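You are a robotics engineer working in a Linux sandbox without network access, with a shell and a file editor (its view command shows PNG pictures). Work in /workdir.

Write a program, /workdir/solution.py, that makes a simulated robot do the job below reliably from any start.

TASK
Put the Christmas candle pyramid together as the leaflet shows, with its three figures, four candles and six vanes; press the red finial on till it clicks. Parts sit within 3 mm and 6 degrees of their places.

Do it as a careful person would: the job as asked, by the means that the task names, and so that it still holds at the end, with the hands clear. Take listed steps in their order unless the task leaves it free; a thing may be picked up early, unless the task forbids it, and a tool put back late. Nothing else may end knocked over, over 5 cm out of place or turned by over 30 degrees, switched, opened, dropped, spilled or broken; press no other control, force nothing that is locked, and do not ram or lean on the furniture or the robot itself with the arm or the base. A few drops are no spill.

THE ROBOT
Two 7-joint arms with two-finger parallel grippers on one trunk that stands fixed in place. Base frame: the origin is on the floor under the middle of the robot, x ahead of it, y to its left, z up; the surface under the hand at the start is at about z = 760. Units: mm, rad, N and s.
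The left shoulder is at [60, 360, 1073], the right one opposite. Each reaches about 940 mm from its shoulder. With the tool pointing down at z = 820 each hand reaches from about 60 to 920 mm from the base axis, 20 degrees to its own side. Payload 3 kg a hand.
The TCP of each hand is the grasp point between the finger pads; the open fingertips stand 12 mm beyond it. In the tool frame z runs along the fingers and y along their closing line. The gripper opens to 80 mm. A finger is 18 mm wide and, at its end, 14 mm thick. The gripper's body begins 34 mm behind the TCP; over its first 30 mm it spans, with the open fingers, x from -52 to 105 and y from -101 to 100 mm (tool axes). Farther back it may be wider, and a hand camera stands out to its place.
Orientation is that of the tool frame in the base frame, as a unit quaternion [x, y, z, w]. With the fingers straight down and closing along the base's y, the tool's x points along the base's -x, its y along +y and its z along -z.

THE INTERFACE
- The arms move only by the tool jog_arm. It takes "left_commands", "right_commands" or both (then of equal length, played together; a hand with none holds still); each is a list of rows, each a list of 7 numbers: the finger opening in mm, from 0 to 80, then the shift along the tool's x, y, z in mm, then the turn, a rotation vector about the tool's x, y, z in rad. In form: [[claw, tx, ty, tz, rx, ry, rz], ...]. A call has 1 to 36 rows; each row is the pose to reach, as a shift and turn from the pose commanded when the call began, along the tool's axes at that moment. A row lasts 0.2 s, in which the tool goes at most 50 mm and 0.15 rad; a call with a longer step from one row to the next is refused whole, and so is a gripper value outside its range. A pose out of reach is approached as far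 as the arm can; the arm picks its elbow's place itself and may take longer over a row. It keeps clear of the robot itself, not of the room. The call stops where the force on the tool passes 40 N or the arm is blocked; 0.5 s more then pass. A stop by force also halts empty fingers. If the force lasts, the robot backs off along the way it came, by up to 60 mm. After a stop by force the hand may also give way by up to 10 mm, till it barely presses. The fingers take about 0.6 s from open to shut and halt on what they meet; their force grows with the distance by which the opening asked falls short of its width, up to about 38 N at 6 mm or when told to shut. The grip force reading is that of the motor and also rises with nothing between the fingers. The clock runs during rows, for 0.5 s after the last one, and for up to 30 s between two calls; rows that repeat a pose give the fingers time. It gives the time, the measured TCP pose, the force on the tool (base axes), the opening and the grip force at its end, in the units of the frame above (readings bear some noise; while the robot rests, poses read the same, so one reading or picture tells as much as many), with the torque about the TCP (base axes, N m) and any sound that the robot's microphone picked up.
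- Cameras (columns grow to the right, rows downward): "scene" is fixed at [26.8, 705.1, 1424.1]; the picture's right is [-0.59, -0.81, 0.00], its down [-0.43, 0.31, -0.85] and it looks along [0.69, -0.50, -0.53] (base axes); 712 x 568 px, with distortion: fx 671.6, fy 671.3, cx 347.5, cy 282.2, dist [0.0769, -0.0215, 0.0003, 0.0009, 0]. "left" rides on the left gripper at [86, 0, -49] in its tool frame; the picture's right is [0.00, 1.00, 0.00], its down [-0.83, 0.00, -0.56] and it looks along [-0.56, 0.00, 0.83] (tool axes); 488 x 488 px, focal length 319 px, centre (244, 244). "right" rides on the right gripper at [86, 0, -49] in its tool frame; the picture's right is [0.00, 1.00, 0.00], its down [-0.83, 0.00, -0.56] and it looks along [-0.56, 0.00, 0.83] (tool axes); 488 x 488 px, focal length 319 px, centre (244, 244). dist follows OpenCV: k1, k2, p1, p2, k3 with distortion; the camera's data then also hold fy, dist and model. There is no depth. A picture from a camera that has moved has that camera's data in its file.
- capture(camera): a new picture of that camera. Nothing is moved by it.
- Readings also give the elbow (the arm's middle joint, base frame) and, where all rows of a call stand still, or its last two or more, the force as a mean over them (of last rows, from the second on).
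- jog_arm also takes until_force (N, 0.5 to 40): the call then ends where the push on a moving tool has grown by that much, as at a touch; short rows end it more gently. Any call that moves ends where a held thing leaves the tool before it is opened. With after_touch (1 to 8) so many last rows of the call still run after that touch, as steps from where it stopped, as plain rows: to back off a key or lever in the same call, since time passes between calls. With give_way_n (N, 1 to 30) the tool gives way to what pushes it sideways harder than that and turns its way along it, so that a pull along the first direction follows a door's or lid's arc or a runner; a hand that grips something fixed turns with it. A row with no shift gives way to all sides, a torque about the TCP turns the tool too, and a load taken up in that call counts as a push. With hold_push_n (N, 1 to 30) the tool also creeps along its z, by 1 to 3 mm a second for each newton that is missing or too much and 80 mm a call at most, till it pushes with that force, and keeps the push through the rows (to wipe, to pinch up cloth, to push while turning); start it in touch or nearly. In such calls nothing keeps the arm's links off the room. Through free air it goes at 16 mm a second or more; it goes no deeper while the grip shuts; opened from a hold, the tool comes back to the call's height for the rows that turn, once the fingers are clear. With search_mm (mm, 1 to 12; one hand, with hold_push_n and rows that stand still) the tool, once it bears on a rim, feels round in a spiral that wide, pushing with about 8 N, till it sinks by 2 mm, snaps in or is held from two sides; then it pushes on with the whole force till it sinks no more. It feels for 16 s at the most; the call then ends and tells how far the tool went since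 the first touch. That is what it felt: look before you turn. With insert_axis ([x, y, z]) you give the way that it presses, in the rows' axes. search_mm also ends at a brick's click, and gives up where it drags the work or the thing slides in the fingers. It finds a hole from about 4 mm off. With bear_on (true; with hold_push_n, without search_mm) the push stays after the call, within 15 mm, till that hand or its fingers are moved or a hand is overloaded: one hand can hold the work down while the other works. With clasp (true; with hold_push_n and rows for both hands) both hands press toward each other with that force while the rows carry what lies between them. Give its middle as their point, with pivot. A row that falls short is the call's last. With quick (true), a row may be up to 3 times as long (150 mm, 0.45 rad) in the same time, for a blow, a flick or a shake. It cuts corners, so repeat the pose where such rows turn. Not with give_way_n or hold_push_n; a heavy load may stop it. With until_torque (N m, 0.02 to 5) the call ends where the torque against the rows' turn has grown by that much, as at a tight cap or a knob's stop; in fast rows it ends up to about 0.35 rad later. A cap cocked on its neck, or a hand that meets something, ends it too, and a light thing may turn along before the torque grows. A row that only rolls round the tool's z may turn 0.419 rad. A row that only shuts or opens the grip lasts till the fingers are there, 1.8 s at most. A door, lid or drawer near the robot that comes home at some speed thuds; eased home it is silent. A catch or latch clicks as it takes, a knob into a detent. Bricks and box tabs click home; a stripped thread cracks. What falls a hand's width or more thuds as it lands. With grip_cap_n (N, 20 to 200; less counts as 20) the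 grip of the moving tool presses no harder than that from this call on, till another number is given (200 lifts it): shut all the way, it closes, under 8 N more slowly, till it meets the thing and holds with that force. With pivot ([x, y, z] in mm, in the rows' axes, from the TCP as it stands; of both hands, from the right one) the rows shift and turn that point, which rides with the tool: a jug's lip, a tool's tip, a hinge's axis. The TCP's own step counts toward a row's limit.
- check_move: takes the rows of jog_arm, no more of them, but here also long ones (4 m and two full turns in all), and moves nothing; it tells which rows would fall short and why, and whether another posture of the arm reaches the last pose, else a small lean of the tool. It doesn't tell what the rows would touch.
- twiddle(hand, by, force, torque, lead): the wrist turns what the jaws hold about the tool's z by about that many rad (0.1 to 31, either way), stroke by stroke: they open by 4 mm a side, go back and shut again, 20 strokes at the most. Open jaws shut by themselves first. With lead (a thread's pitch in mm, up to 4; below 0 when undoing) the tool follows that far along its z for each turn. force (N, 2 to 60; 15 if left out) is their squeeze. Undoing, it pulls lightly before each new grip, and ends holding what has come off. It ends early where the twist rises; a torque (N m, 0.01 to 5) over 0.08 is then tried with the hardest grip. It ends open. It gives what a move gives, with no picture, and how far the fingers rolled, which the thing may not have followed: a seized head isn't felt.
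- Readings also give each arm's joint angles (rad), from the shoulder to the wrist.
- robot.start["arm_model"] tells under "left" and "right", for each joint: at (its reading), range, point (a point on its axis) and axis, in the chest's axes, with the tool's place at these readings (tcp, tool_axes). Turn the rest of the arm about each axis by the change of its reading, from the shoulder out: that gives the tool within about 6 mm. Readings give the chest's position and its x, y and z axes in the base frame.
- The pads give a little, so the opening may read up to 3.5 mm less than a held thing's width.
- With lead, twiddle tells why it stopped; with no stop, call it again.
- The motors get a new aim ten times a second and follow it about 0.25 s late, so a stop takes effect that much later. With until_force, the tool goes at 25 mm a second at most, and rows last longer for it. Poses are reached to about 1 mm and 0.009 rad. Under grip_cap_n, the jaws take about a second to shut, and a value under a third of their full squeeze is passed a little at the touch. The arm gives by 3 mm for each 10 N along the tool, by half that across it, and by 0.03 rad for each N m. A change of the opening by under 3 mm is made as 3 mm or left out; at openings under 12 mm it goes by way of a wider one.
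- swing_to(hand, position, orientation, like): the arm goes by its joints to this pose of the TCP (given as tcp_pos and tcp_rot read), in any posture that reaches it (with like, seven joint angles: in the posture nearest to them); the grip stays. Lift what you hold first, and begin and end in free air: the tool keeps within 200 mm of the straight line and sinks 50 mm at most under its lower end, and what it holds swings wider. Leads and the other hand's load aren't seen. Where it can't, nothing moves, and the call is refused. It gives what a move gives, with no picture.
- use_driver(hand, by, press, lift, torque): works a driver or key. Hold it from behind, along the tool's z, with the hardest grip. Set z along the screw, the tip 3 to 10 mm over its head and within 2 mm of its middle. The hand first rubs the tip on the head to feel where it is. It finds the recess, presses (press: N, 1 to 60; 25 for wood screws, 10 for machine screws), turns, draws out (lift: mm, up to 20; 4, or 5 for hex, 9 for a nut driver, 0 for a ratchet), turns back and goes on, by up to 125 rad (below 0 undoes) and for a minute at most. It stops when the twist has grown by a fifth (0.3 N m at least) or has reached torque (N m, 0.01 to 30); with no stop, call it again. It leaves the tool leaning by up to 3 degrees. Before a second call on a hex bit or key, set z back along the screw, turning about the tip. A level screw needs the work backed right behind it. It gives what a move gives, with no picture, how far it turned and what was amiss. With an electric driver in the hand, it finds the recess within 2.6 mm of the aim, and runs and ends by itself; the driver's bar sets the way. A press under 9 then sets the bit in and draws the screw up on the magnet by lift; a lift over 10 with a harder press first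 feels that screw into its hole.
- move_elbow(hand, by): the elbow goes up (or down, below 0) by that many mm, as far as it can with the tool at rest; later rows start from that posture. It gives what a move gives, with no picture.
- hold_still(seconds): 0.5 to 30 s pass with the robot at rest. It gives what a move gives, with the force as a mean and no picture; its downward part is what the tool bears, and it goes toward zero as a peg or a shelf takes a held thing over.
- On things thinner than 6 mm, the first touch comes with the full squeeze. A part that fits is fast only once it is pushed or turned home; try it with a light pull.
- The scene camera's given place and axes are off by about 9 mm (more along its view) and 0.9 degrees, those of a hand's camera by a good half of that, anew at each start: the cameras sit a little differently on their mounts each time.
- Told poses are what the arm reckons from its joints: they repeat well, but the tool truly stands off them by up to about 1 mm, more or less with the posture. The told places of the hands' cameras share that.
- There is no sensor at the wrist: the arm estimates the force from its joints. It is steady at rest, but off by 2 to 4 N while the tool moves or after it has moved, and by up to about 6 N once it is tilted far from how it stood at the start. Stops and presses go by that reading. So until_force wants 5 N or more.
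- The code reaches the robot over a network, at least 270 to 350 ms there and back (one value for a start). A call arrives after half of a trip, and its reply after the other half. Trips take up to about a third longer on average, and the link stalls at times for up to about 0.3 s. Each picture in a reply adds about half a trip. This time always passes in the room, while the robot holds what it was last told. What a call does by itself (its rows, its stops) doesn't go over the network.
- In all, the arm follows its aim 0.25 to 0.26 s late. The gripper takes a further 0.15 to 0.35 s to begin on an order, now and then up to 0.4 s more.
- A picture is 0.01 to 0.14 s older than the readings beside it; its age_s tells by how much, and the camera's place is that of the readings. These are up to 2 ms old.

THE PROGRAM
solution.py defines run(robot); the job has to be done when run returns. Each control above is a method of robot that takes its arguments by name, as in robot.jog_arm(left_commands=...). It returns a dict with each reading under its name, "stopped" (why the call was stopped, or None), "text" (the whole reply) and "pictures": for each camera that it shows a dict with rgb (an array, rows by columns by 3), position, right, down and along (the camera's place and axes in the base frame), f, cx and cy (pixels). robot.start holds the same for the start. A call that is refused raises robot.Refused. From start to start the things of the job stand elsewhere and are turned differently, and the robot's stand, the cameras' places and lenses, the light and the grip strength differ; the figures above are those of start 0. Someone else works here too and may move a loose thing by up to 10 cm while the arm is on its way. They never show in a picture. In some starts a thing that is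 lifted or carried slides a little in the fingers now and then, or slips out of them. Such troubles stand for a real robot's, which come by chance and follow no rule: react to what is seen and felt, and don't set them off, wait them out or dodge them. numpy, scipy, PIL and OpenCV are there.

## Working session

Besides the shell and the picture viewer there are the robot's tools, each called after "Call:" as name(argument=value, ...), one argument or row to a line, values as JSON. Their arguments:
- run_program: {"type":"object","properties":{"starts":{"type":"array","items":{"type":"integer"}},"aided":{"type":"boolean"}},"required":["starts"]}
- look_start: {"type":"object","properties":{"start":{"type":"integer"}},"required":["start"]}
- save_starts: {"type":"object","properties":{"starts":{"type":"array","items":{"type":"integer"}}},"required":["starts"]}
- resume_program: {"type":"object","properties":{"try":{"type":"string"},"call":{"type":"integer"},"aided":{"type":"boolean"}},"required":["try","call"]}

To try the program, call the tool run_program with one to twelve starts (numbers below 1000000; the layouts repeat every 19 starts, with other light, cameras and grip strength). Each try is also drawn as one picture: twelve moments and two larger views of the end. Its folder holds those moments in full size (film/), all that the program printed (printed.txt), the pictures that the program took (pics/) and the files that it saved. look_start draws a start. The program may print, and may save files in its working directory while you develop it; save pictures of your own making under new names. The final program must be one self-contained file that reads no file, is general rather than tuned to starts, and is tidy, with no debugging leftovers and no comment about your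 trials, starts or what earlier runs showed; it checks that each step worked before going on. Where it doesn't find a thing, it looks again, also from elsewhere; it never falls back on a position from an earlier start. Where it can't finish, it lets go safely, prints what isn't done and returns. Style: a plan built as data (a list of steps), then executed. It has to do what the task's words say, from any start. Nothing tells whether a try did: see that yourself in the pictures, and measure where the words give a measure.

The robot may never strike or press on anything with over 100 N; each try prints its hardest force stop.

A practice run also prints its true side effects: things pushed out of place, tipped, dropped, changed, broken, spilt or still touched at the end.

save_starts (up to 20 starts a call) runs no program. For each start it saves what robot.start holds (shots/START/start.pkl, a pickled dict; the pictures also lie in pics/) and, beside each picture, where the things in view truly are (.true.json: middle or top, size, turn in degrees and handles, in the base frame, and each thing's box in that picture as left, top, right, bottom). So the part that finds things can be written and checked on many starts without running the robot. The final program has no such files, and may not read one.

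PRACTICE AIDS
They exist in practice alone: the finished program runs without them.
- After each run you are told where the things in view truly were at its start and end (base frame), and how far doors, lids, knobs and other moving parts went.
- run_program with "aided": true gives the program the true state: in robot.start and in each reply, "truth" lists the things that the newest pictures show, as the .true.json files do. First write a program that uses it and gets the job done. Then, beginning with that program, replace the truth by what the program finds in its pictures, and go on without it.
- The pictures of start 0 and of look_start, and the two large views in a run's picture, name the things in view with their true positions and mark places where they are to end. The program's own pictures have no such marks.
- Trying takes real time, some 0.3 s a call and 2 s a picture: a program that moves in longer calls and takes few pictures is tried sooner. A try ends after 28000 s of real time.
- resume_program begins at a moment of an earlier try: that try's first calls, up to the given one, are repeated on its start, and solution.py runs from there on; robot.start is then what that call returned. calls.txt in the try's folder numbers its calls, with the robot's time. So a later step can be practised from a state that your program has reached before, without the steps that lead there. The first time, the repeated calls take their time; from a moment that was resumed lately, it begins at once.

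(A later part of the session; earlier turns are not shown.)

```bash
cd /workdir && cat src/g_survey.py src/j_job.py
```

```text
# ---------------------------------------------------------------- calibrating the cameras and surveying the table

NEAR, FAR = 535, 1030
LEFT_KIT = [(TURNTABLE, 1), (CANDLE, 4), (PILLAR, 2), (SPINDLE, 1), (SPRUCE, 2), (BEAR, 1)]
LEFT_SPOTS = [(620, 100, 0), (650, 260, 0), (650, 420, 0), (760, 460, 0), (850, 400, 90), (850, 380, 90), (850, 250, 40)]
RIGHT_SPOTS = [(620, -100, 0), (650, -260, 0), (650, -420, 0), (760, -470, 0), (880, -400, 0), (880, -230, 0),
               (760, -300, 0), (760, -200, 0)]
WHOLE_HALF = [(x, y, TABLE) for x, y in ((630, -60), (630, -280), (630, -500), (850, -500), (850, -300), (850, -120))]
RIGHT_KIT = [(HUB, 1), (BEAM, 1), (VANE, 6), (FINIAL, 1)]


def own_pads(pictures):
    return [(picture, PAD, chain) for picture in pictures for shape, chain in picture.hands
            if shape is FINGER and chain[0] is picture.chain[0]]


def calibrate_on_pads(arm, pictures):
    """Finds the camera's place on the hand, and its colour cast, from the open fingers in its pictures."""
    offsets = np.mgrid[-15:15.1:0.8, -15:15.1:0.8, -27:27.1:1.5].reshape(3, -1).T.astype(np.float32)
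    arm.mount.pose, scores = CAMERA, 0
    for picture, shape, chain in own_pads(pictures):
        points, _, normals = visible_edges(picture, shape, chain, 60)
        slopes = np.dstack(np.gradient(np.log(cv2.GaussianBlur(picture.rgb.mean(2), (0, 0), 1.0) + 30))[::-1])
        seen = apply(inv(picture.pose) @ chained(chain), points).astype(np.float32)
        found = [picture.sample(picture.pixels(seen - part[:, None]), slopes) for part in np.array_split(offsets, 4)]
        scores = scores + np.minimum(np.abs((np.vstack(found) * normals).sum(-1)), 0.1).mean(1)
    arm.mount.pose = CAMERA @ shift(*offsets[scores.argmax()])
    shanks = [apply(pose, (x, 7, z)) for pose in finger_poses(arm.width) for x in (-5, -2, 2, 5) for z in (-10, -12)]
    colours = np.vstack([picture.sample(picture.project(apply(chained(picture.chain[:-1]), shanks))[None])[0]
                         for picture in pictures])
    arm.cast[:2] = np.median(log_colours(colours), axis=0)[:2] - (-0.065, 0.075)


def calibrate_on_base(arm, base, pictures, slack):
    """Refines the camera's place and axes so that all its views of the base agree; gives the share that matches."""
    for count in range(1, len(pictures) + 1):
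        arm.mount.trust((1.5, 0.7))
        arm.bias.trust((1.5, 0.01))
        base.play.trust(slack)
        for picture in pictures:
            picture.chain[0].trust((0.4, 0.03))
        shares, _ = fit([(picture, base.shape, base.chain) for picture in pictures[:count]] + own_pads(pictures[:2]),
                        (10, 8, 6, 4, 3, 2, 1.5))
    for guess in [arm.mount, arm.bias, base.play] + [picture.chain[0] for picture in pictures]:
        guess.trust(None)
    spots = apply(base.pose, ring_of(24, 35, 0, 18) + ring_of(24, 60, 0, 18))
    wood = np.median([log_colours(picture.sample(picture.project(spots)[None])) for picture in pictures], axis=(0, 1, 2))
    arm.cast += (wood - (0.415, -0.22, 4.38) - arm.cast) * (0.5, 0.5, 0.8)
    return shares[:len(pictures)].min()


def square_round(middle, half):
    return np.add(middle, at_height(rectangle(2 * half, 2 * half), 0))


def take_in(bench, pictures, things):
    """Adds things to the bench, and to what the pictures show."""
    bench.things += things
    for picture in pictures:
        picture.covers = picture.covers + [(thing.shape, thing.chain) for thing in things]


def find_base(bench):
    """Finds the base and calibrates both cameras on it; gives the pictures that this took."""
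    left, right = bench.arms
    pictures = []
    for arm in (right, left):
        first = bench.look(arm)
        bench.park(arm)
        calibrate_on_pads(arm, [first, bench.look(arm)])
    for y in (50, 300, -150):
        pictures += bench.look_round(left, square_round((780, y, TABLE), 100), 450, 1)
        for base in candidates(BASE, pictures, [], (NEAR, -600), (FAR, 600))[:1]:
            if base.score > 0.3:
                views = bench.look_round(left, square_round(base.middle, 80), 280, 4)
                if calibrate_on_base(left, base, views, (10, 10, 0.05, 0.01, 0.01, 5)) > 0.4:
                    bench.park(left)
                    more = bench.look_round(right, square_round(base.middle, 80), 280, 4)
                    if calibrate_on_base(right, base, more, (0.5, 0.5, 0.05, 0.01, 0.01, 0.1)) < 0.4:
                        raise Trouble('the right camera could not be calibrated')
                    base.put(None, base.pose, slack=(0.2, 0.2, 0.02, 0.01, 0.01, 0.05))
                    take_in(bench, pictures + views + more, [base])
                    return pictures + views + more
    raise Trouble('the base was not found')


def look_closer(bench, point, half=40, span=200, count=2):
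    """Pictures of a place, by the arm that is nearer to it if that one can get there."""
    arms = sorted(bench.arms, key=lambda arm: (bool(arm.held), np.linalg.norm(point - SHOULDER * mirror(arm.side)[:3])))
    for arm in arms:
        with contextlib.suppress(Trouble):
            return bench.look_round(arm, square_round(point, half), span, count)
    return []


def sweep(bench, pictures, arm, spots):
    """Looks at each of the spots, from where it has not been seen yet."""
    for spot in spots:
        with contextlib.suppress(Trouble):
            earlier = [picture.pose for picture in pictures if picture.shows(spot, 450)]
            bench.watch(arm, square_round(spot, 80), 300, earlier[-4:], elevation=55 - (spot[2] - TABLE) / 4)
            pictures.append(bench.look(arm))
    bench.park(arm)


def seek(bench, pictures, kind, count, low, high, heights=None):
    """Adds so many things of a kind between two corners to the bench.

    It looks closer at what is doubtful, and all over the table again for what is missing."""
    found, inspected, sweeps = [], [np.zeros(3)], 0
    while len(found) < count:
        things = candidates(kind, pictures, bench.things, low, high, count - len(found), heights)
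        bar = max([SURE] + [thing.score + 0.05 for thing in things[count - len(found):]])
        fresh = [thing for thing in things if np.linalg.norm(inspected - thing.middle, axis=1).min() > 30]
        sure = [thing for thing in things[:count - len(found)] if thing.score > (bar if thing in fresh else LIKELY)]
        doubtful = [thing for thing in fresh if thing.score > DOUBTFUL][:2]
        take_in(bench, pictures, sure)
        found += sure
        if sure:
            continue
        if doubtful and len(inspected) < 5 * (sweeps + 1):
            for thing in doubtful:
                pictures += look_closer(bench, thing.middle, thing.shape.radius, max(200, 2 * thing.shape.radius))
                inspected.append(thing.middle)
        elif sweeps < 2:
            low, high, sweeps = np.minimum(low, (NEAR, -650)), np.maximum(high, (FAR, 750)), sweeps + 1
            for arm in bench.arms:
                sweep(bench, pictures, arm, np.array(WHOLE_HALF) * mirror(arm.side)[:3])
        else:
            raise Trouble(f'a {kind.name} was not found')
    return found


def seek_tray(bench, pictures, rack, offset, low, high):
    """Adds a mat to the bench, and the rack that stands on it so far from its middle."""
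    (mat,) = seek(bench, pictures, MAT, 1, low, high)
    pose, share = max((settle(rack, mat.pose @ spin @ shift(offset, 0, 10), pictures) for spin in MAT.spins),
                      key=lambda found: found[1])
    if share > 0.2:
        take_in(bench, pictures, [Thing(rack, pose)])
    else:
        seek(bench, pictures, rack, 1, low, high)


def take_stock(bench, pictures):
    y = bench.all_of(BASE)[0].middle[1]
    seek(bench, pictures, LEAFLET, 1, (850, y - 300), (1200, y + 300))
    for tray, kit, corners in (((VANE_RACK, 22), RIGHT_KIT, ((NEAR, y - 600), (FAR, y + 150))),
                               ((PIN_RACK, 98), LEFT_KIT, ((NEAR, y - 100), (FAR, y + 600)))):
        seek_tray(bench, pictures, *tray, *corners)
        for kind, count in kit:
            seek(bench, pictures, kind, count, *corners)


def survey(bench):
    """Finds all the parts and what holds them."""
    pictures = find_base(bench)
    for arm, spots in zip(bench.arms[::-1], (RIGHT_SPOTS, LEFT_SPOTS)):
        sweep(bench, pictures, arm, np.add(spots, (0, bench.all_of(BASE)[0].middle[1], TABLE)))
    take_stock(bench, pictures)
    bench.fixed.remove(UNSEEN)
    colour_maps.cache_clear()


# ---------------------------------------------------------------- the job

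class Put:
    """A part of some kind goes straight down into a free one of the seats of its host, so deep.

    It has to be lined up within so many mm; mouth is the height over the seat at which it is watched.
    It may end so many mm short and degrees askew, and needs a firm push over the last mm of its snap.
    Before that it may have to pass over guides, each at some height, from as high as rise."""

    def __init__(self, kind, host, seats, depth, within, mouth=None, askew=4.5, snap=0.0, guides=None, rise=None):
        self.kind, self.host, self.seats, self.depth, self.within = kind, host, seats, depth, within
        self.mouth, self.guides, self.rise = mouth or depth + 3, guides or {}, rise or depth + HOVER
        self.askew, self.snap, self.short, self.tries = askew, snap, 2.3, 4
        self.name, self.needed = f'put a {kind.name} on the {host.name}', True

    def free_seats(self, bench):
        """The seats that are still empty, in the base frame."""
        host = bench.all_of(self.host)[0]
        taken = [thing.middle for thing in bench.things if thing.parent is host and thing.kind.grips]
        seats = [host.pose @ seat for seat in self.seats]
        return [seat for seat in seats if all(np.linalg.norm(apply(seat, self.kind.shape.middle) - middle) > 19
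                                              for middle in taken)]

    def choose(self, bench, things):
        """The best way to a free seat; those that are easy to reach are saved for the awkward parts that come last."""
        seats, middle = self.free_seats(bench), bench.all_of(BASE)[0].middle
        ease = [1.5 + 1.5 * unit((seat[:3, 3] - middle)[:2]) @ (-0.77, 0.64) for seat in seats]
        return choose(bench, things, seats, self.rise, np.subtract(ease, min(ease)))

    def turn_host(self, bench, things):
        """Turns the hub if that brings a free seat to where it can be reached; tells whether it did."""
        host = bench.all_of(self.host)[0]
        for degrees in (60, -60, 120, -120, 180) if any(thing.parent is host for thing in bench.all_of(VANE)) else ():
            with supposing(host, host.parent, host.pose @ turn('z', degrees)):
                way = self.choose(bench, things)
            if way:
                turn_by(bench, host, np.clip(degrees, -60, 60))
                return True
        return False

    def advance(self, bench):
        """Does the next thing toward this step; tells whether that was the last."""
        host, seats = bench.all_of(self.host)[0], self.free_seats(bench)
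        held = [arm.held for arm in bench.arms if arm.held]
        things = held or [thing for thing in bench.all_of(self.kind) if not thing.parent]
        way = self.choose(bench, things)
        if held and way and not way[2]:
            place(bench, way[3], self, host)
            return True
        if held:
            detours = (choose_relay, choose_detour) if self.kind is VANE else (choose_detour, choose_relay)
            way = way or next(filter(None, (detour(bench, held[0], seats, self.rise) for detour in detours)), None)
            if way:
                hand_over(bench, *way[2]) if way[2] else put_down(bench, way[3])
            elif not self.turn_host(bench, things):
                raise Trouble(f'there is no way to {self.name}')
        elif way or not self.turn_host(bench, things):
            hold = way[1] if way else choose_any(bench, things)
            if not hold:
                raise Trouble(f'no {self.kind.name} can be picked up')
            pick(bench, hold)
        return False


class Turn:
    """The turntable or the hub is turned to stand as the leaflet shows it."""

    def __init__(self, kind):
        self.kind, self.name, self.needed = kind, f'turn the {kind.name} as drawn', False

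    def advance(self, bench):
        host, base = bench.all_of(self.kind)[0], bench.all_of(BASE)[0]
        degrees = min((yaw_of(inv(host.pose @ spin) @ base.pose) for spin in self.kind.spins), key=abs)
        if abs(degrees) > 3:
            turn_by(bench, host, np.clip(degrees, -60, 60))
        return abs(degrees) <= 3


FIGURE_SEATS = [recess @ shift(0, 0, -6) @ turn('z', 90) for recess in RECESSES]
PLAN = [
    Put(TURNTABLE, BASE, [shift(0, 0, 22) @ turn('z', 120)], depth=0, within=0.5),
    Put(SPINDLE, BASE, [shift(0, 0, 6)], depth=46, within=0.9),
    *[Put(SPRUCE, TURNTABLE, [seat], depth=6, within=0.3) for seat in FIGURE_SEATS[1:]],
    Turn(TURNTABLE),
    Put(BEAR, TURNTABLE, FIGURE_SEATS[:1], depth=6, within=0.3),
    *[Put(PILLAR, BASE, [seat @ shift(0, 0, -11)], depth=11, within=0.6) for seat in PILLAR_HOLES],
    Put(BEAM, BASE, [shift(0, 0, 148)], depth=11, within=0.3, guides={SPINDLE: 30}, rise=70),
    *[Put(CANDLE, BASE, [CUPS[k] @ shift(0, 0, 0.8)], depth=13.2, within=0.6) for k in (0, 3, 2, 1)],
    Put(HUB, SPINDLE, [shift(0, 0, 172.4)], depth=35.6, within=0.45),
    *[Put(VANE, HUB, SLOTS, depth=14.7, within=0.5, mouth=3, askew=7.5)] * 6,
    Turn(HUB),
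    Put(FINIAL, SPINDLE, [shift(0, 0, 198.6)], depth=9.4, within=0.35, snap=4),
    Turn(TURNTABLE),
]
ANY_HEIGHT = (0, 10, 18, 25, 33)


def set_down(bench, arm):
    """Lays down what a hand holds: as planned if there is a way, and else as it hangs, till it touches."""
    thing = arm.held
    for way in itertools.islice(ways_down(bench, thing), 4):
        if not way[2]:
            with contextlib.suppress(Trouble):
                return put_down(bench, way[3])
    if arm.held:
        tools = np.array([shift(*spot[:2, 3], TABLE + 130) @ turn('z', yaw) @ DOWN
                          for spot in free_spots(bench, thing, thing.kind.lays[0])[:24] for yaw in (0, 90, -90)])
        joints, costs = postures(arm.side, tools)
        best = np.argmin(costs + np.arange(len(costs)) / 20)
        bench.travel(arm, tools[best], joints[best])
        arm.go((shift(0, 0, -125) @ tools[best], 4), until_force=6)
        arm.held = None
        thing.put(None, thing.pose)
        arm.go((tools[best], 10), opening=min(80.0, arm.width + 25))


def find_in_hand(bench, arm):
    """Looks from all sides at a thing that has moved in the fingers; tells whether it was made out."""
    bench.clear_off(arm)
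    swings = [turn('y', angle) @ slide for angle in (0, 50, -50, 90, -90) for slide in SLIDES[:2] + SLIDES[4:6]]
    with contextlib.suppress(Trouble):
        pictures = bench.look_round(bench.other(arm), square_round(arm.pose[:3, 3], 25), 170, 2, [arm.held], 20)
        track(pictures + [bench.look(arm)], [arm.held], bench.arms, SLIDES + swings)
        return True
    return False


def find_again(bench, thing):
    """Searches for a thing in the hand that held it, and else round the place where it was last seen."""
    arm = thing.parent if thing.parent in bench.arms else None
    if arm and arm.width > 0.7:
        if find_in_hand(bench, arm):
            return
        set_down(bench, arm)
    elif arm:
        arm.held = None
    middle, slack = thing.middle, thing.slack if thing.kind is BASE else LOOSE
    thing.put(None, thing.pose)
    pictures = look_closer(bench, np.r_[middle[:2], TABLE + 20], 100, 280, 3)
    place_in_list = bench.things.index(thing)
    bench.things.remove(thing)
    for picture in pictures:
        picture.covers = [cover for cover in picture.covers if cover[1][-1] is not thing.rest]
    try:
        (found,) = seek(bench, pictures, thing.kind, 1, middle[:2] - 140, middle[:2] + 140,
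                        None if thing.kind is BASE else ANY_HEIGHT)
        bench.things.remove(found)
        thing.put(None, found.pose, slack=slack)
    finally:
        bench.things.insert(place_in_list, thing)
        colour_maps.cache_clear()


def carry_out(bench, step):
    troubles = 0
    while True:
        try:
            if step.advance(bench):
                return
        except Trouble as trouble:
            print(f'{step.name}: {trouble}')
            troubles += 1
            if troubles > 6:
                raise
            if isinstance(trouble, Lost):
                find_again(bench, trouble.thing)


def stand_back(bench):
    for arm in bench.arms:
        with contextlib.suppress(Trouble):
            if arm.held:
                set_down(bench, arm)
        with contextlib.suppress(Trouble):
            bench.park(arm)


def run(robot):
    bench, undone = Bench(robot), list(PLAN)
    try:
        survey(bench)
        for step in PLAN:
            with contextlib.suppress(*[] if step.needed else [Trouble]):
                carry_out(bench, step)
                undone.remove(step)
    except Trouble as trouble:
        print(f'Giving up: {trouble}')
    stand_back(bench)
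    print('Not done: ' + '; '.join(step.name for step in undone) if undone else 'The pyramid is put together.')
```

```bash
cd /workdir && cat src/h_plan.py
```

```text
# ---------------------------------------------------------------- choosing arms and grips

HAND_OVER = 4.0
HOVER = 3.5
MEETING_SPOTS = list(itertools.product((590, 640), (-180, -60, 60, 180, 300), (880, 990)))


def openings(grip):
    return [min(80.0, max(13.0, grip.span + spare)) for spare in (16, 10, 6)]


def crowding(gap):
    return 2.5 / (gap + 0.8) if gap > 0 else np.inf


class Hold:
    """An arm's grip on a thing at some pose, and how the hand gets there and away.

    The open hand passes the gate. With the thing it passes the pose straight above, and the outlet."""

    def __init__(self, arm, thing, grip, pose, tool, joints):
        self.arm, self.thing, self.grip, self.pose, self.tool, self.joints = arm, thing, grip, pose, tool, joints
        self.opening = self.gate = self.above = self.outlet = None

    def find_opening(self, space):
        """Finds how wide the fingers may open here; gives the cost."""
        if space.hand_gap(self.tool, openings(self.grip)[-1], True, 1) < 0 or space.arm_gap(self.arm.side, self.joints) < 3:
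            return np.inf
        space = Space(space.bodies + [(self.thing.shape, self.pose)])
        cost, self.opening = min((crowding(space.hand_gap(self.tool, opening, reach=10)) + 0.35 * k, opening)
                                 for k, opening in enumerate(openings(self.grip)))
        return cost

    def find_gate(self, space):
        """Finds the way for the open hand, if there is one."""
        space = Space(space.bodies + [(self.thing.shape, self.pose)])
        self.gate = way_out(space, self.arm.side, self.tool, self.joints, self.opening, least=40)
        return self.gate

    def find_outlet(self, space, rise=None):
        """Finds the way for the hand with the thing in it, which first rises so far or else till it is free."""
        load = apply(inv(self.grip.settled), self.thing.shape.skin(4))
        if space.gap(apply(self.tool, load), reach=0) < space.gap(apply(self.pose, self.thing.shape.skin(4)), reach=0) - 6:
            return None
        for height in np.arange(3, 60, 3) if rise is None else np.linspace(0, rise, 6)[1:]:
            self.above = shift(0, 0, height) @ self.tool
            if space.hand_gap(self.above, self.grip.width, reach=3) < 0:
                return None
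            if rise is None and space.gap(apply(self.above, load), reach=5) > 2:
                break
        self.outlet = way_out(space, self.arm.side, self.above, self.joints, self.grip.width, load)
        return self.outlet

    def bodies(self):
        """The room that the arm needs for all this."""
        stations = [(self.tool, self.joints), self.gate] + [self.outlet] * bool(self.outlet)
        return [body for tool, joints in stations for body in arm_bodies(self.arm.side, joints, tool, self.opening)]


class Holds:
    """An arm's grips on a thing at any of some poses. A cost is only a lower bound until that hold is checked."""

    def __init__(self, bodies, arm, thing, poses, grips, rise=None, penalties=0.0, spins=None):
        self.space, self.arm, self.thing, self.grips, self.rise, self.checked = Space(bodies), arm, thing, grips, rise, {}
        finer = (0, 2.5, 5, 7.5) if thing.kind.round and len(grips) == 1 else (0,)
        spins = spins or [spin @ turn('z', angle) for spin in thing.kind.spins for angle in finer]
        self.poses = np.array([pose @ spin for pose in poses for spin in spins])
        self.tools = self.poses @ np.array([grip.pose for grip in grips])[:, None]
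        tools = self.tools.reshape(-1, 4, 4)
        likely = (within_reach(arm.side, tools) & self.space.screen(tools, 0, 2)).reshape(len(grips), -1)
        self.joints, self.costs = np.zeros((*likely.shape, 7)), np.full(likely.shape, np.inf)
        self.joints[likely], self.costs[likely] = postures(arm.side, self.tools[likely], samples=48)
        self.costs = (0.5 * self.costs + np.array([[grip.cost / 2] for grip in grips])
                      + np.repeat(np.broadcast_to(penalties, len(poses)), len(spins)))
        for miss in thing.misses:
            alike = np.abs(np.einsum('...ij,ij->...j', self.tools[..., :3, :3], miss[:3, :3]))[..., 1:].min(-1) > 0.93
            self.costs += 3 * (alike & (np.linalg.norm(self.tools[..., :3, 3] - miss[:3, 3], axis=-1) < 12))

    def best(self, g):
        """The best hold with a grip, or None if checking has changed the costs."""
        k = self.costs[g].argmin()
        hold = self.checked.get((g, k))
        if hold is None:
            hold = self.checked[g, k] = Hold(self.arm, self.thing, self.grips[g], self.poses[k], self.tools[g, k],
                                             self.joints[g, k])
            self.costs[g, k] += hold.find_opening(self.space)
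            return None
        if not hold.outlet and not (hold.find_gate(self.space) and hold.find_outlet(self.space, self.rise)):
            self.costs[g, k] = np.inf
            return None
        return hold


class InHand:
    """A hold that an arm already has."""

    def __init__(self, arm, thing, grip):
        self.arm, self.thing, self.grips, self.costs = arm, thing, [grip], np.zeros((1, 1))

    def best(self, _):
        return self


@functools.lru_cache(maxsize=None)
def offerings(side):
    """Tool poses over the table at which an arm can easily offer a thing, with their joint angles and costs."""
    tools = np.array([shift(*spot) @ turn('z', azimuth) @ turn('y', slope) @ turn('z', roll) for spot in MEETING_SPOTS
                      for azimuth in range(0, 360, 20) for slope in range(70, 171, 20) for roll in range(0, 360, 30)])
    tools = tools[(tools[:, 2, :3] @ KNUCKLES.T).min(1) + tools[:, 2, 3] > TABLE + 70]
    joints, costs = postures(side, tools, samples=24)
    costs = 0.5 * costs + (tools[:, 2, 3] - 880) / 300 + (640 - tools[:, 0, 3]) / 200
    best = np.argsort(costs)[:6000:3]
    return tools[best], joints[best], costs[best]


class Meetings:
    """The ways to pass a thing from one of some grips to any grip of the other hand; costs are as with Holds."""

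    def __init__(self, bodies, source, taker):
        self.bodies, self.source, self.taker, self.thing = bodies, source, taker, source.thing
        self.costs = np.full((len(source.grips), len(self.thing.kind.grips)), HAND_OVER)
        self.screened, self.checked = {}, {}

    def best(self, a, b):
        """The giver's hold and the taker's, or None if checking has changed the costs."""
        if (a, b) in self.checked:
            return self.checked[a, b]
        kind, given = self.thing.kind, self.source.grips[a]
        spins = np.array(kind.spins[::3 if kind.round else 1])
        if a not in self.screened:
            tools = inv(given.pose) @ spins @ np.array([grip.pose for grip in kind.grips])[:, None]
            probes = np.array([np.vstack([KNUCKLES] + [(x, y, z) for x in (-8, 8) for z in (10, -5, -25) for y in
                                                       np.multiply((-1, 1), grip.width / 2 + 8)]) for grip in kind.grips])
            points = np.einsum('gsij,gpj->gspi', tools[..., :3, :3], probes) + tools[..., None, :3, 3]
            gaps = hand_shape(round(given.width + 4)).gap(points.reshape(-1, 3), 12).reshape(points.shape[:3]).min(2)
            self.screened[a] = np.where(gaps > 2, np.minimum(gaps, 12) - tools[..., 2, 2], -np.inf)
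            self.costs[a, gaps.max(1) <= 2] = np.inf
            return None
        cost, self.checked[a, b] = min(
            (self.meet(given, kind.grips[b], spins[k]) for k in np.argsort(-self.screened[a][b])[:2]
             if self.screened[a][b, k] > 0), key=lambda found: found[0])
        self.costs[a, b] += cost
        return None

    def meet(self, given, taken, spin):
        """The cost of passing between two grips, and the two holds."""
        giver, relative = self.source.arm, inv(given.pose) @ spin @ taken.pose
        if Space([(hand_shape(round(given.width)), np.eye(4))]).hand_gap(relative, openings(taken)[-1], reach=5) < 0.5:
            return np.inf, None
        tools, joints, costs = offerings(giver.side)
        others, efforts = postures(self.taker.side, tools @ relative, samples=24)
        space, load, tries = Space(self.bodies), apply(inv(given.pose), self.thing.shape.skin(6)), 0
        for k in np.argsort(costs + 0.5 * efforts)[:150]:
            if efforts[k] == np.inf or tries == 3:
                break
            if (space.lets_pass(giver.side, joints[k], given.width, load)
                    and space.lets_pass(self.taker.side, others[k], taken.width)):
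                pose, tries = tools[k] @ inv(given.pose), tries + 1
                give = Hold(giver, self.thing, given, pose, tools[k], joints[k])
                take = Hold(self.taker, self.thing, taken, pose @ spin, tools[k] @ relative, others[k])
                spaces = [Space(self.bodies + arm_bodies(hold.arm.side, hold.joints, hold.tool, hold.grip.width))
                          for hold in (take, give)]
                cost = give.find_opening(spaces[0]) + take.find_opening(spaces[1])
                if cost < np.inf and give.find_gate(spaces[0]) and take.find_gate(spaces[1]):
                    return cost / 2 + max(0.0, costs[k] + 0.5 * efforts[k] - 2) / 2, (give, take)
        return np.inf, None


def buried(bench, thing):
    """Does another loose part lie over the thing?"""
    others = [(other.shape, other.pose) for other in bench.things if other is not thing and other.kind.grips]
    points = apply(thing.pose, thing.shape.skin(4))
    gaps = [Space(others).gap(points + height * UP, reach=3) for height in (0, 4, 8, 14, 22, 32)]
    return min(gaps) < min(gaps[0], 0) - 0.5


def search(ways, limit=30.0):
    """The cheapest of some ways, each as sources, meetings (or None) and targets; it checks as little as it can.

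    Gives its cost and the holds for picking the thing up, for handing it over (or None) and for putting it in."""

    def cheapest(source, meetings, target):
        first, last = source.costs.min(1), target.costs.min(1)
        if meetings is None:
            return (first + last).min(), (first + last).argmin(), (first + last).argmin()
        totals = first[:, None] + meetings.costs + last
        return totals.min(), *np.unravel_index(totals.argmin(), totals.shape)

    queue = [(0.0, k) for k in range(len(ways))] + [(limit, -1)]
    while queue[0][0] < limit:
        k = heapq.heappop(queue)[1]
        (source, meetings, target), (cost, a, b) = ways[k], cheapest(*ways[k])
        if cost <= queue[0][0]:
            pick = source.best(a)
            put = pick and (isinstance(target, Relay) or target.best(b))
            passing = put and meetings and meetings.best(a, b)
            if put and (not meetings or passing and target.best(b)):
                return cost, pick, passing, target.best(b)
        heapq.heappush(queue, (cost, k))
    return None


def present_hold(thing):
    return InHand(thing.parent, thing, Grip(inv(thing.pose) @ thing.parent.pose, thing.parent.width + 1))


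def choose(bench, things, seats, rise, penalties=0.0):
    """The best way to bring one of the things to one of the seats, straight down from so high."""
    bodies, held = bench.bodies(things if len(things) == 1 else ()), things[0].parent in bench.arms
    sources = [present_hold(things[0])] if held else [
        Holds(bench.bodies([thing]), arm, thing, [thing.pose], thing.kind.grips, None, 6 * buried(bench, thing))
        for thing in things for arm in bench.arms]
    places = {arm: Holds(bodies, arm, things[0], seats, sources[0].grips if arm is things[0].parent else things[0].kind.grips,
                         rise, penalties) for arm in bench.arms}
    return search([(source, None, places[source.arm]) for source in sources]
                  + [(source, Meetings(bodies, source, bench.other(source.arm)), places[bench.other(source.arm)])
                     for source in sources])


class Relay:
    """The grips of an arm from which the other one can take a thing back and put it in; costs are as with Holds."""

    def __init__(self, bodies, arm, places):
        self.bodies, self.arm, self.places, self.checked = bodies, arm, places, {}
        self.costs = np.array([[grip.cost / 2] for grip in places.grips])

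    def best(self, g):
        if g not in self.checked:
            source = InHand(self.arm, self.places.thing, self.places.grips[g])
            self.checked[g] = search([(source, Meetings(self.bodies, source, self.places.arm), self.places)], 14.0)
            self.costs[g] += 0 if self.checked[g] else np.inf
        return self.checked[g]


def choose_relay(bench, thing, seats, rise):
    """A way to give a held thing to the other hand so that this one can take it back with a better grip."""
    source, bodies, other = present_hold(thing), bench.bodies(), bench.other(thing.parent)
    places = Holds(bodies, source.arm, thing, seats, thing.kind.grips, rise)
    return search([(source, Meetings(bodies, source, other), Relay(bodies, other, places))])


RANDOM = np.random.default_rng(0)
PAD_ZONE = np.array([(-8.85, 8.85), (-5.1, 12.0)])


def slants(thing, count):
    """Random tool poses from above, each with some point of the thing between its pads."""
    tools = np.tile(np.eye(4), (count, 1, 1))
    angles = RANDOM.uniform((0, 115, -35), (360, 245, 35), (count, 3))
    tools[:, :3, :3] = Rotation.from_euler('ZYX', angles, degrees=True).as_matrix()
    tools[:, :3, 3] = (RANDOM.choice(apply(thing.pose, thing.shape.skin(1.5)), count)
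                       - np.einsum('nij,nj->ni', tools[:, :3, :3], RANDOM.uniform((-5, 0, 0), (5, 0, 10), (count, 3))))
    return tools


def rough_grips(thing, tools):
    """The grips that these tool poses give: where the pads meet opposite spots, or a thin plate that they square up."""
    poses, skin = inv(thing.pose) @ tools, thing.shape.skin(1.5)
    points = ((skin - poses[:, None, :3, 3]) @ poses[:, :3, :3]).astype(np.float32)
    across, y = points[..., ::2], points[..., 1]
    depth = np.minimum(across - PAD_ZONE[:, 0], PAD_ZONE[:, 1] - across).min(2)
    high, low = np.where(depth > 0, y, -99).max(1), np.where(depth > 0, y, 99).min(1)
    span, y = high - low, y - (high + low)[:, None] / 2

    def mean(values, chosen):
        return np.einsum('np,npk->nk', chosen / np.maximum(chosen.sum(1, keepdims=True), 1), values)

    touching = [(depth > 0) & (side * y > span[:, None] / 2 - 0.7) for side in (1, -1)]
    slope = np.linalg.norm(mean(across, touching[0]) - mean(across, touching[1]), axis=1) / np.maximum(span, 1)
    firm = np.min([np.where(spots, depth, 0).max(1) for spots in touching], axis=0)
    centre = mean(points, depth > 0)
    spread = (points - centre[:, None]) * (depth > 0)[..., None]
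    sizes, axes = np.linalg.eigh(spread.transpose(0, 2, 1) @ spread / np.maximum((depth > 0).sum(1), 1)[:, None, None])
    normals = axes[:, :, 0] * np.sign(axes[:, 1:2, 0])
    skew = np.degrees(np.arccos(np.minimum(normals[:, 1], 1)))
    fouled = ((np.abs(across[..., 0]) < 11) & (across[..., 1] < -5.1) & (np.abs(y) > span[:, None] / 2 + 4)).any(1)
    thin, grips = (sizes[:, 0] < 1.1) & (sizes[:, 1] > 5) & (skew < 42), []
    for k in np.flatnonzero(~fouled & (span < 68) & (thin | (slope < 0.4) & (firm > 2.5) & (span > 5))):
        pose, lever = poses[k] @ shift(0, (high[k] + low[k]) / 2), np.linalg.norm(poses[k, :3, 3] - thing.shape.middle)
        if thin[k]:
            square = from_vector(np.r_[centre[k], unit(np.cross((0, 1, 0), normals[k])) * np.radians(skew[k])])
            grips.append(Grip(pose, 1.9, 3 * (skew[k] / 40) ** 2 + 20 / sizes[k, 1], span[k],
                              poses[k] @ square @ shift(-centre[k, 0], 0, -centre[k, 2])))
        else:
            grips.append(Grip(pose, span[k], 2 + 12 * slope[k] + 10 / firm[k] + lever / 40))
    return grips


def choose_any(bench, things):
    """The best hold for just picking one of the things up; the harder that is, the more grips are tried."""
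    for count in (0, 4000, 40000, 400000):
        sources = []
        for thing, arm in itertools.product(things, bench.arms):
            bodies, grips = bench.bodies([thing]), thing.kind.grips
            if count:
                tools = slants(thing, count)
                tools = tools[within_reach(arm.side, tools)]
                tools = tools[Space(bodies).screen(tools, 14, 1)][:12000]
                grips = [grip for k in range(0, len(tools), 200) for grip in rough_grips(thing, tools[k:k + 200])]
            if grips:
                sources.append(Holds(bodies, arm, thing, [thing.pose], grips, None, 6 * buried(bench, thing),
                                     [np.eye(4)] if count else None))
        while sources:
            source = min(sources, key=lambda source: source.costs.min())
            if source.costs.min() > (6 if count < 40000 else 10 if count == 40000 else 30):
                break
            hold = source.best(source.costs.min(1).argmin())
            if hold:
                return hold
    return None


def choose_crank(bench, host, degrees):
    """The best hold on a thing in the host for turning that by so much, and the holds along the way."""
    riders = [thing for thing in bench.things if thing.parent is host]
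    fixed = bench.bodies(riders + [host])
    sources = [Holds(bench.bodies([rider]), arm, rider, [rider.pose], rider.kind.grips)
               for rider in riders for arm in bench.arms if not arm.held]
    moves = [host.pose @ turn('z', angle) @ inv(host.pose) for angle in np.linspace(0, degrees, int(abs(degrees) / 6) + 2)]
    while True:
        source = min(sources, key=lambda source: source.costs.min())
        if source.costs.min() > 12:
            raise Trouble(f'there is no way to turn the {host.kind.name}')
        g, k = np.unravel_index(source.costs.argmin(), source.costs.shape)
        arc = [source.best(g)]
        if not arc[0]:
            continue
        source.costs[g, k], (hold,) = np.inf, arc
        for move in moves[1:]:
            (joints,), (cost,) = postures(hold.arm.side, move @ hold.tool, arc[-1].joints)
            if (cost > 6 or np.abs(joints - arc[-1].joints).max() > 0.35
                    or Space(fixed).hand_gap(move @ hold.tool, hold.opening, reach=3) < 1):
                break
            arc.append(Hold(hold.arm, hold.thing, hold.grip, move @ hold.pose, move @ hold.tool, joints))
        else:
            space = Space(fixed + [(thing.shape, moves[-1] @ thing.pose) for thing in riders + [host] if thing is not hold.thing])
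            if arc[-1].find_opening(space) < np.inf and arc[-1].find_gate(space):
                return hold, arc


def free_spots(bench, thing, lay):
    """Poses in which a thing could lie so on the table or a mat, well clear of all else, the handiest first."""
    mats, middle = bench.all_of(MAT), bench.all_of(BASE)[0].middle
    others = Space([(other.shape, other.pose) for other in bench.things if other is not thing and other.kind is not MAT])
    yaws, found = [0] if thing.kind.round and lay[2, 2] > 0.99 else range(0, 360, 45), []
    for x, y, yaw in itertools.product((600, 640, 680), range(-420, 421, 60), yaws):
        pose = shift(x, middle[1] + y, TABLE) @ turn('z', yaw) @ shift(*-apply(lay, thing.shape.middle)[:2]) @ lay
        points = apply(pose, thing.shape.skin(12))
        over = np.min([mat.shape.gap(apply(inv(mat.pose), points * (1, 1, 0) + (0, 0, TABLE + 5))) for mat in mats], axis=0)
        if (over.max() < -4 or over.min() > 8) and points[:, 0].min() > NEAR + 25:
            pose = shift(0, 0, 10 * (over.max() < 0)) @ pose
            room = others.gap(apply(pose, thing.shape.skin(12)), reach=70)
            if room > 25:
                found.append((abs(middle[1] + y) / 300 - room / 40, len(found), pose))
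    return [pose for _, _, pose in sorted(found)]


@contextlib.contextmanager
def supposing(thing, parent, pose):
    """Lets a thing be somewhere else while a plan is tried out."""
    before = dict(vars(thing))
    thing.put(parent, pose)
    try:
        yield
    finally:
        vars(thing).update(before)


def ways_down(bench, thing):
    """Ways to set a held thing down, each unlike those before."""
    for lay in thing.kind.lays:
        spots = free_spots(bench, thing, lay)
        for _ in range(8):
            way = spots and choose(bench, [thing], spots[:60], HOVER, np.arange(len(spots[:60])) / 30)
            if not way:
                spots = spots[60:]
                continue
            yield way
            down = way[3].pose
            spots = [spot for spot in spots if distance(spot, down) > 130
                     or apart(thing.kind, shift(*down[:3, 3] - spot[:3, 3]) @ spot, down) > 5]


def choose_detour(bench, thing, seats, rise):
    """A way to set a held thing down so that it can then be taken to one of the seats."""
    for way in ways_down(bench, thing):
        with supposing(thing, None, way[3].pose):
            if choose(bench, [thing], seats, rise):
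                return way
    return None
```

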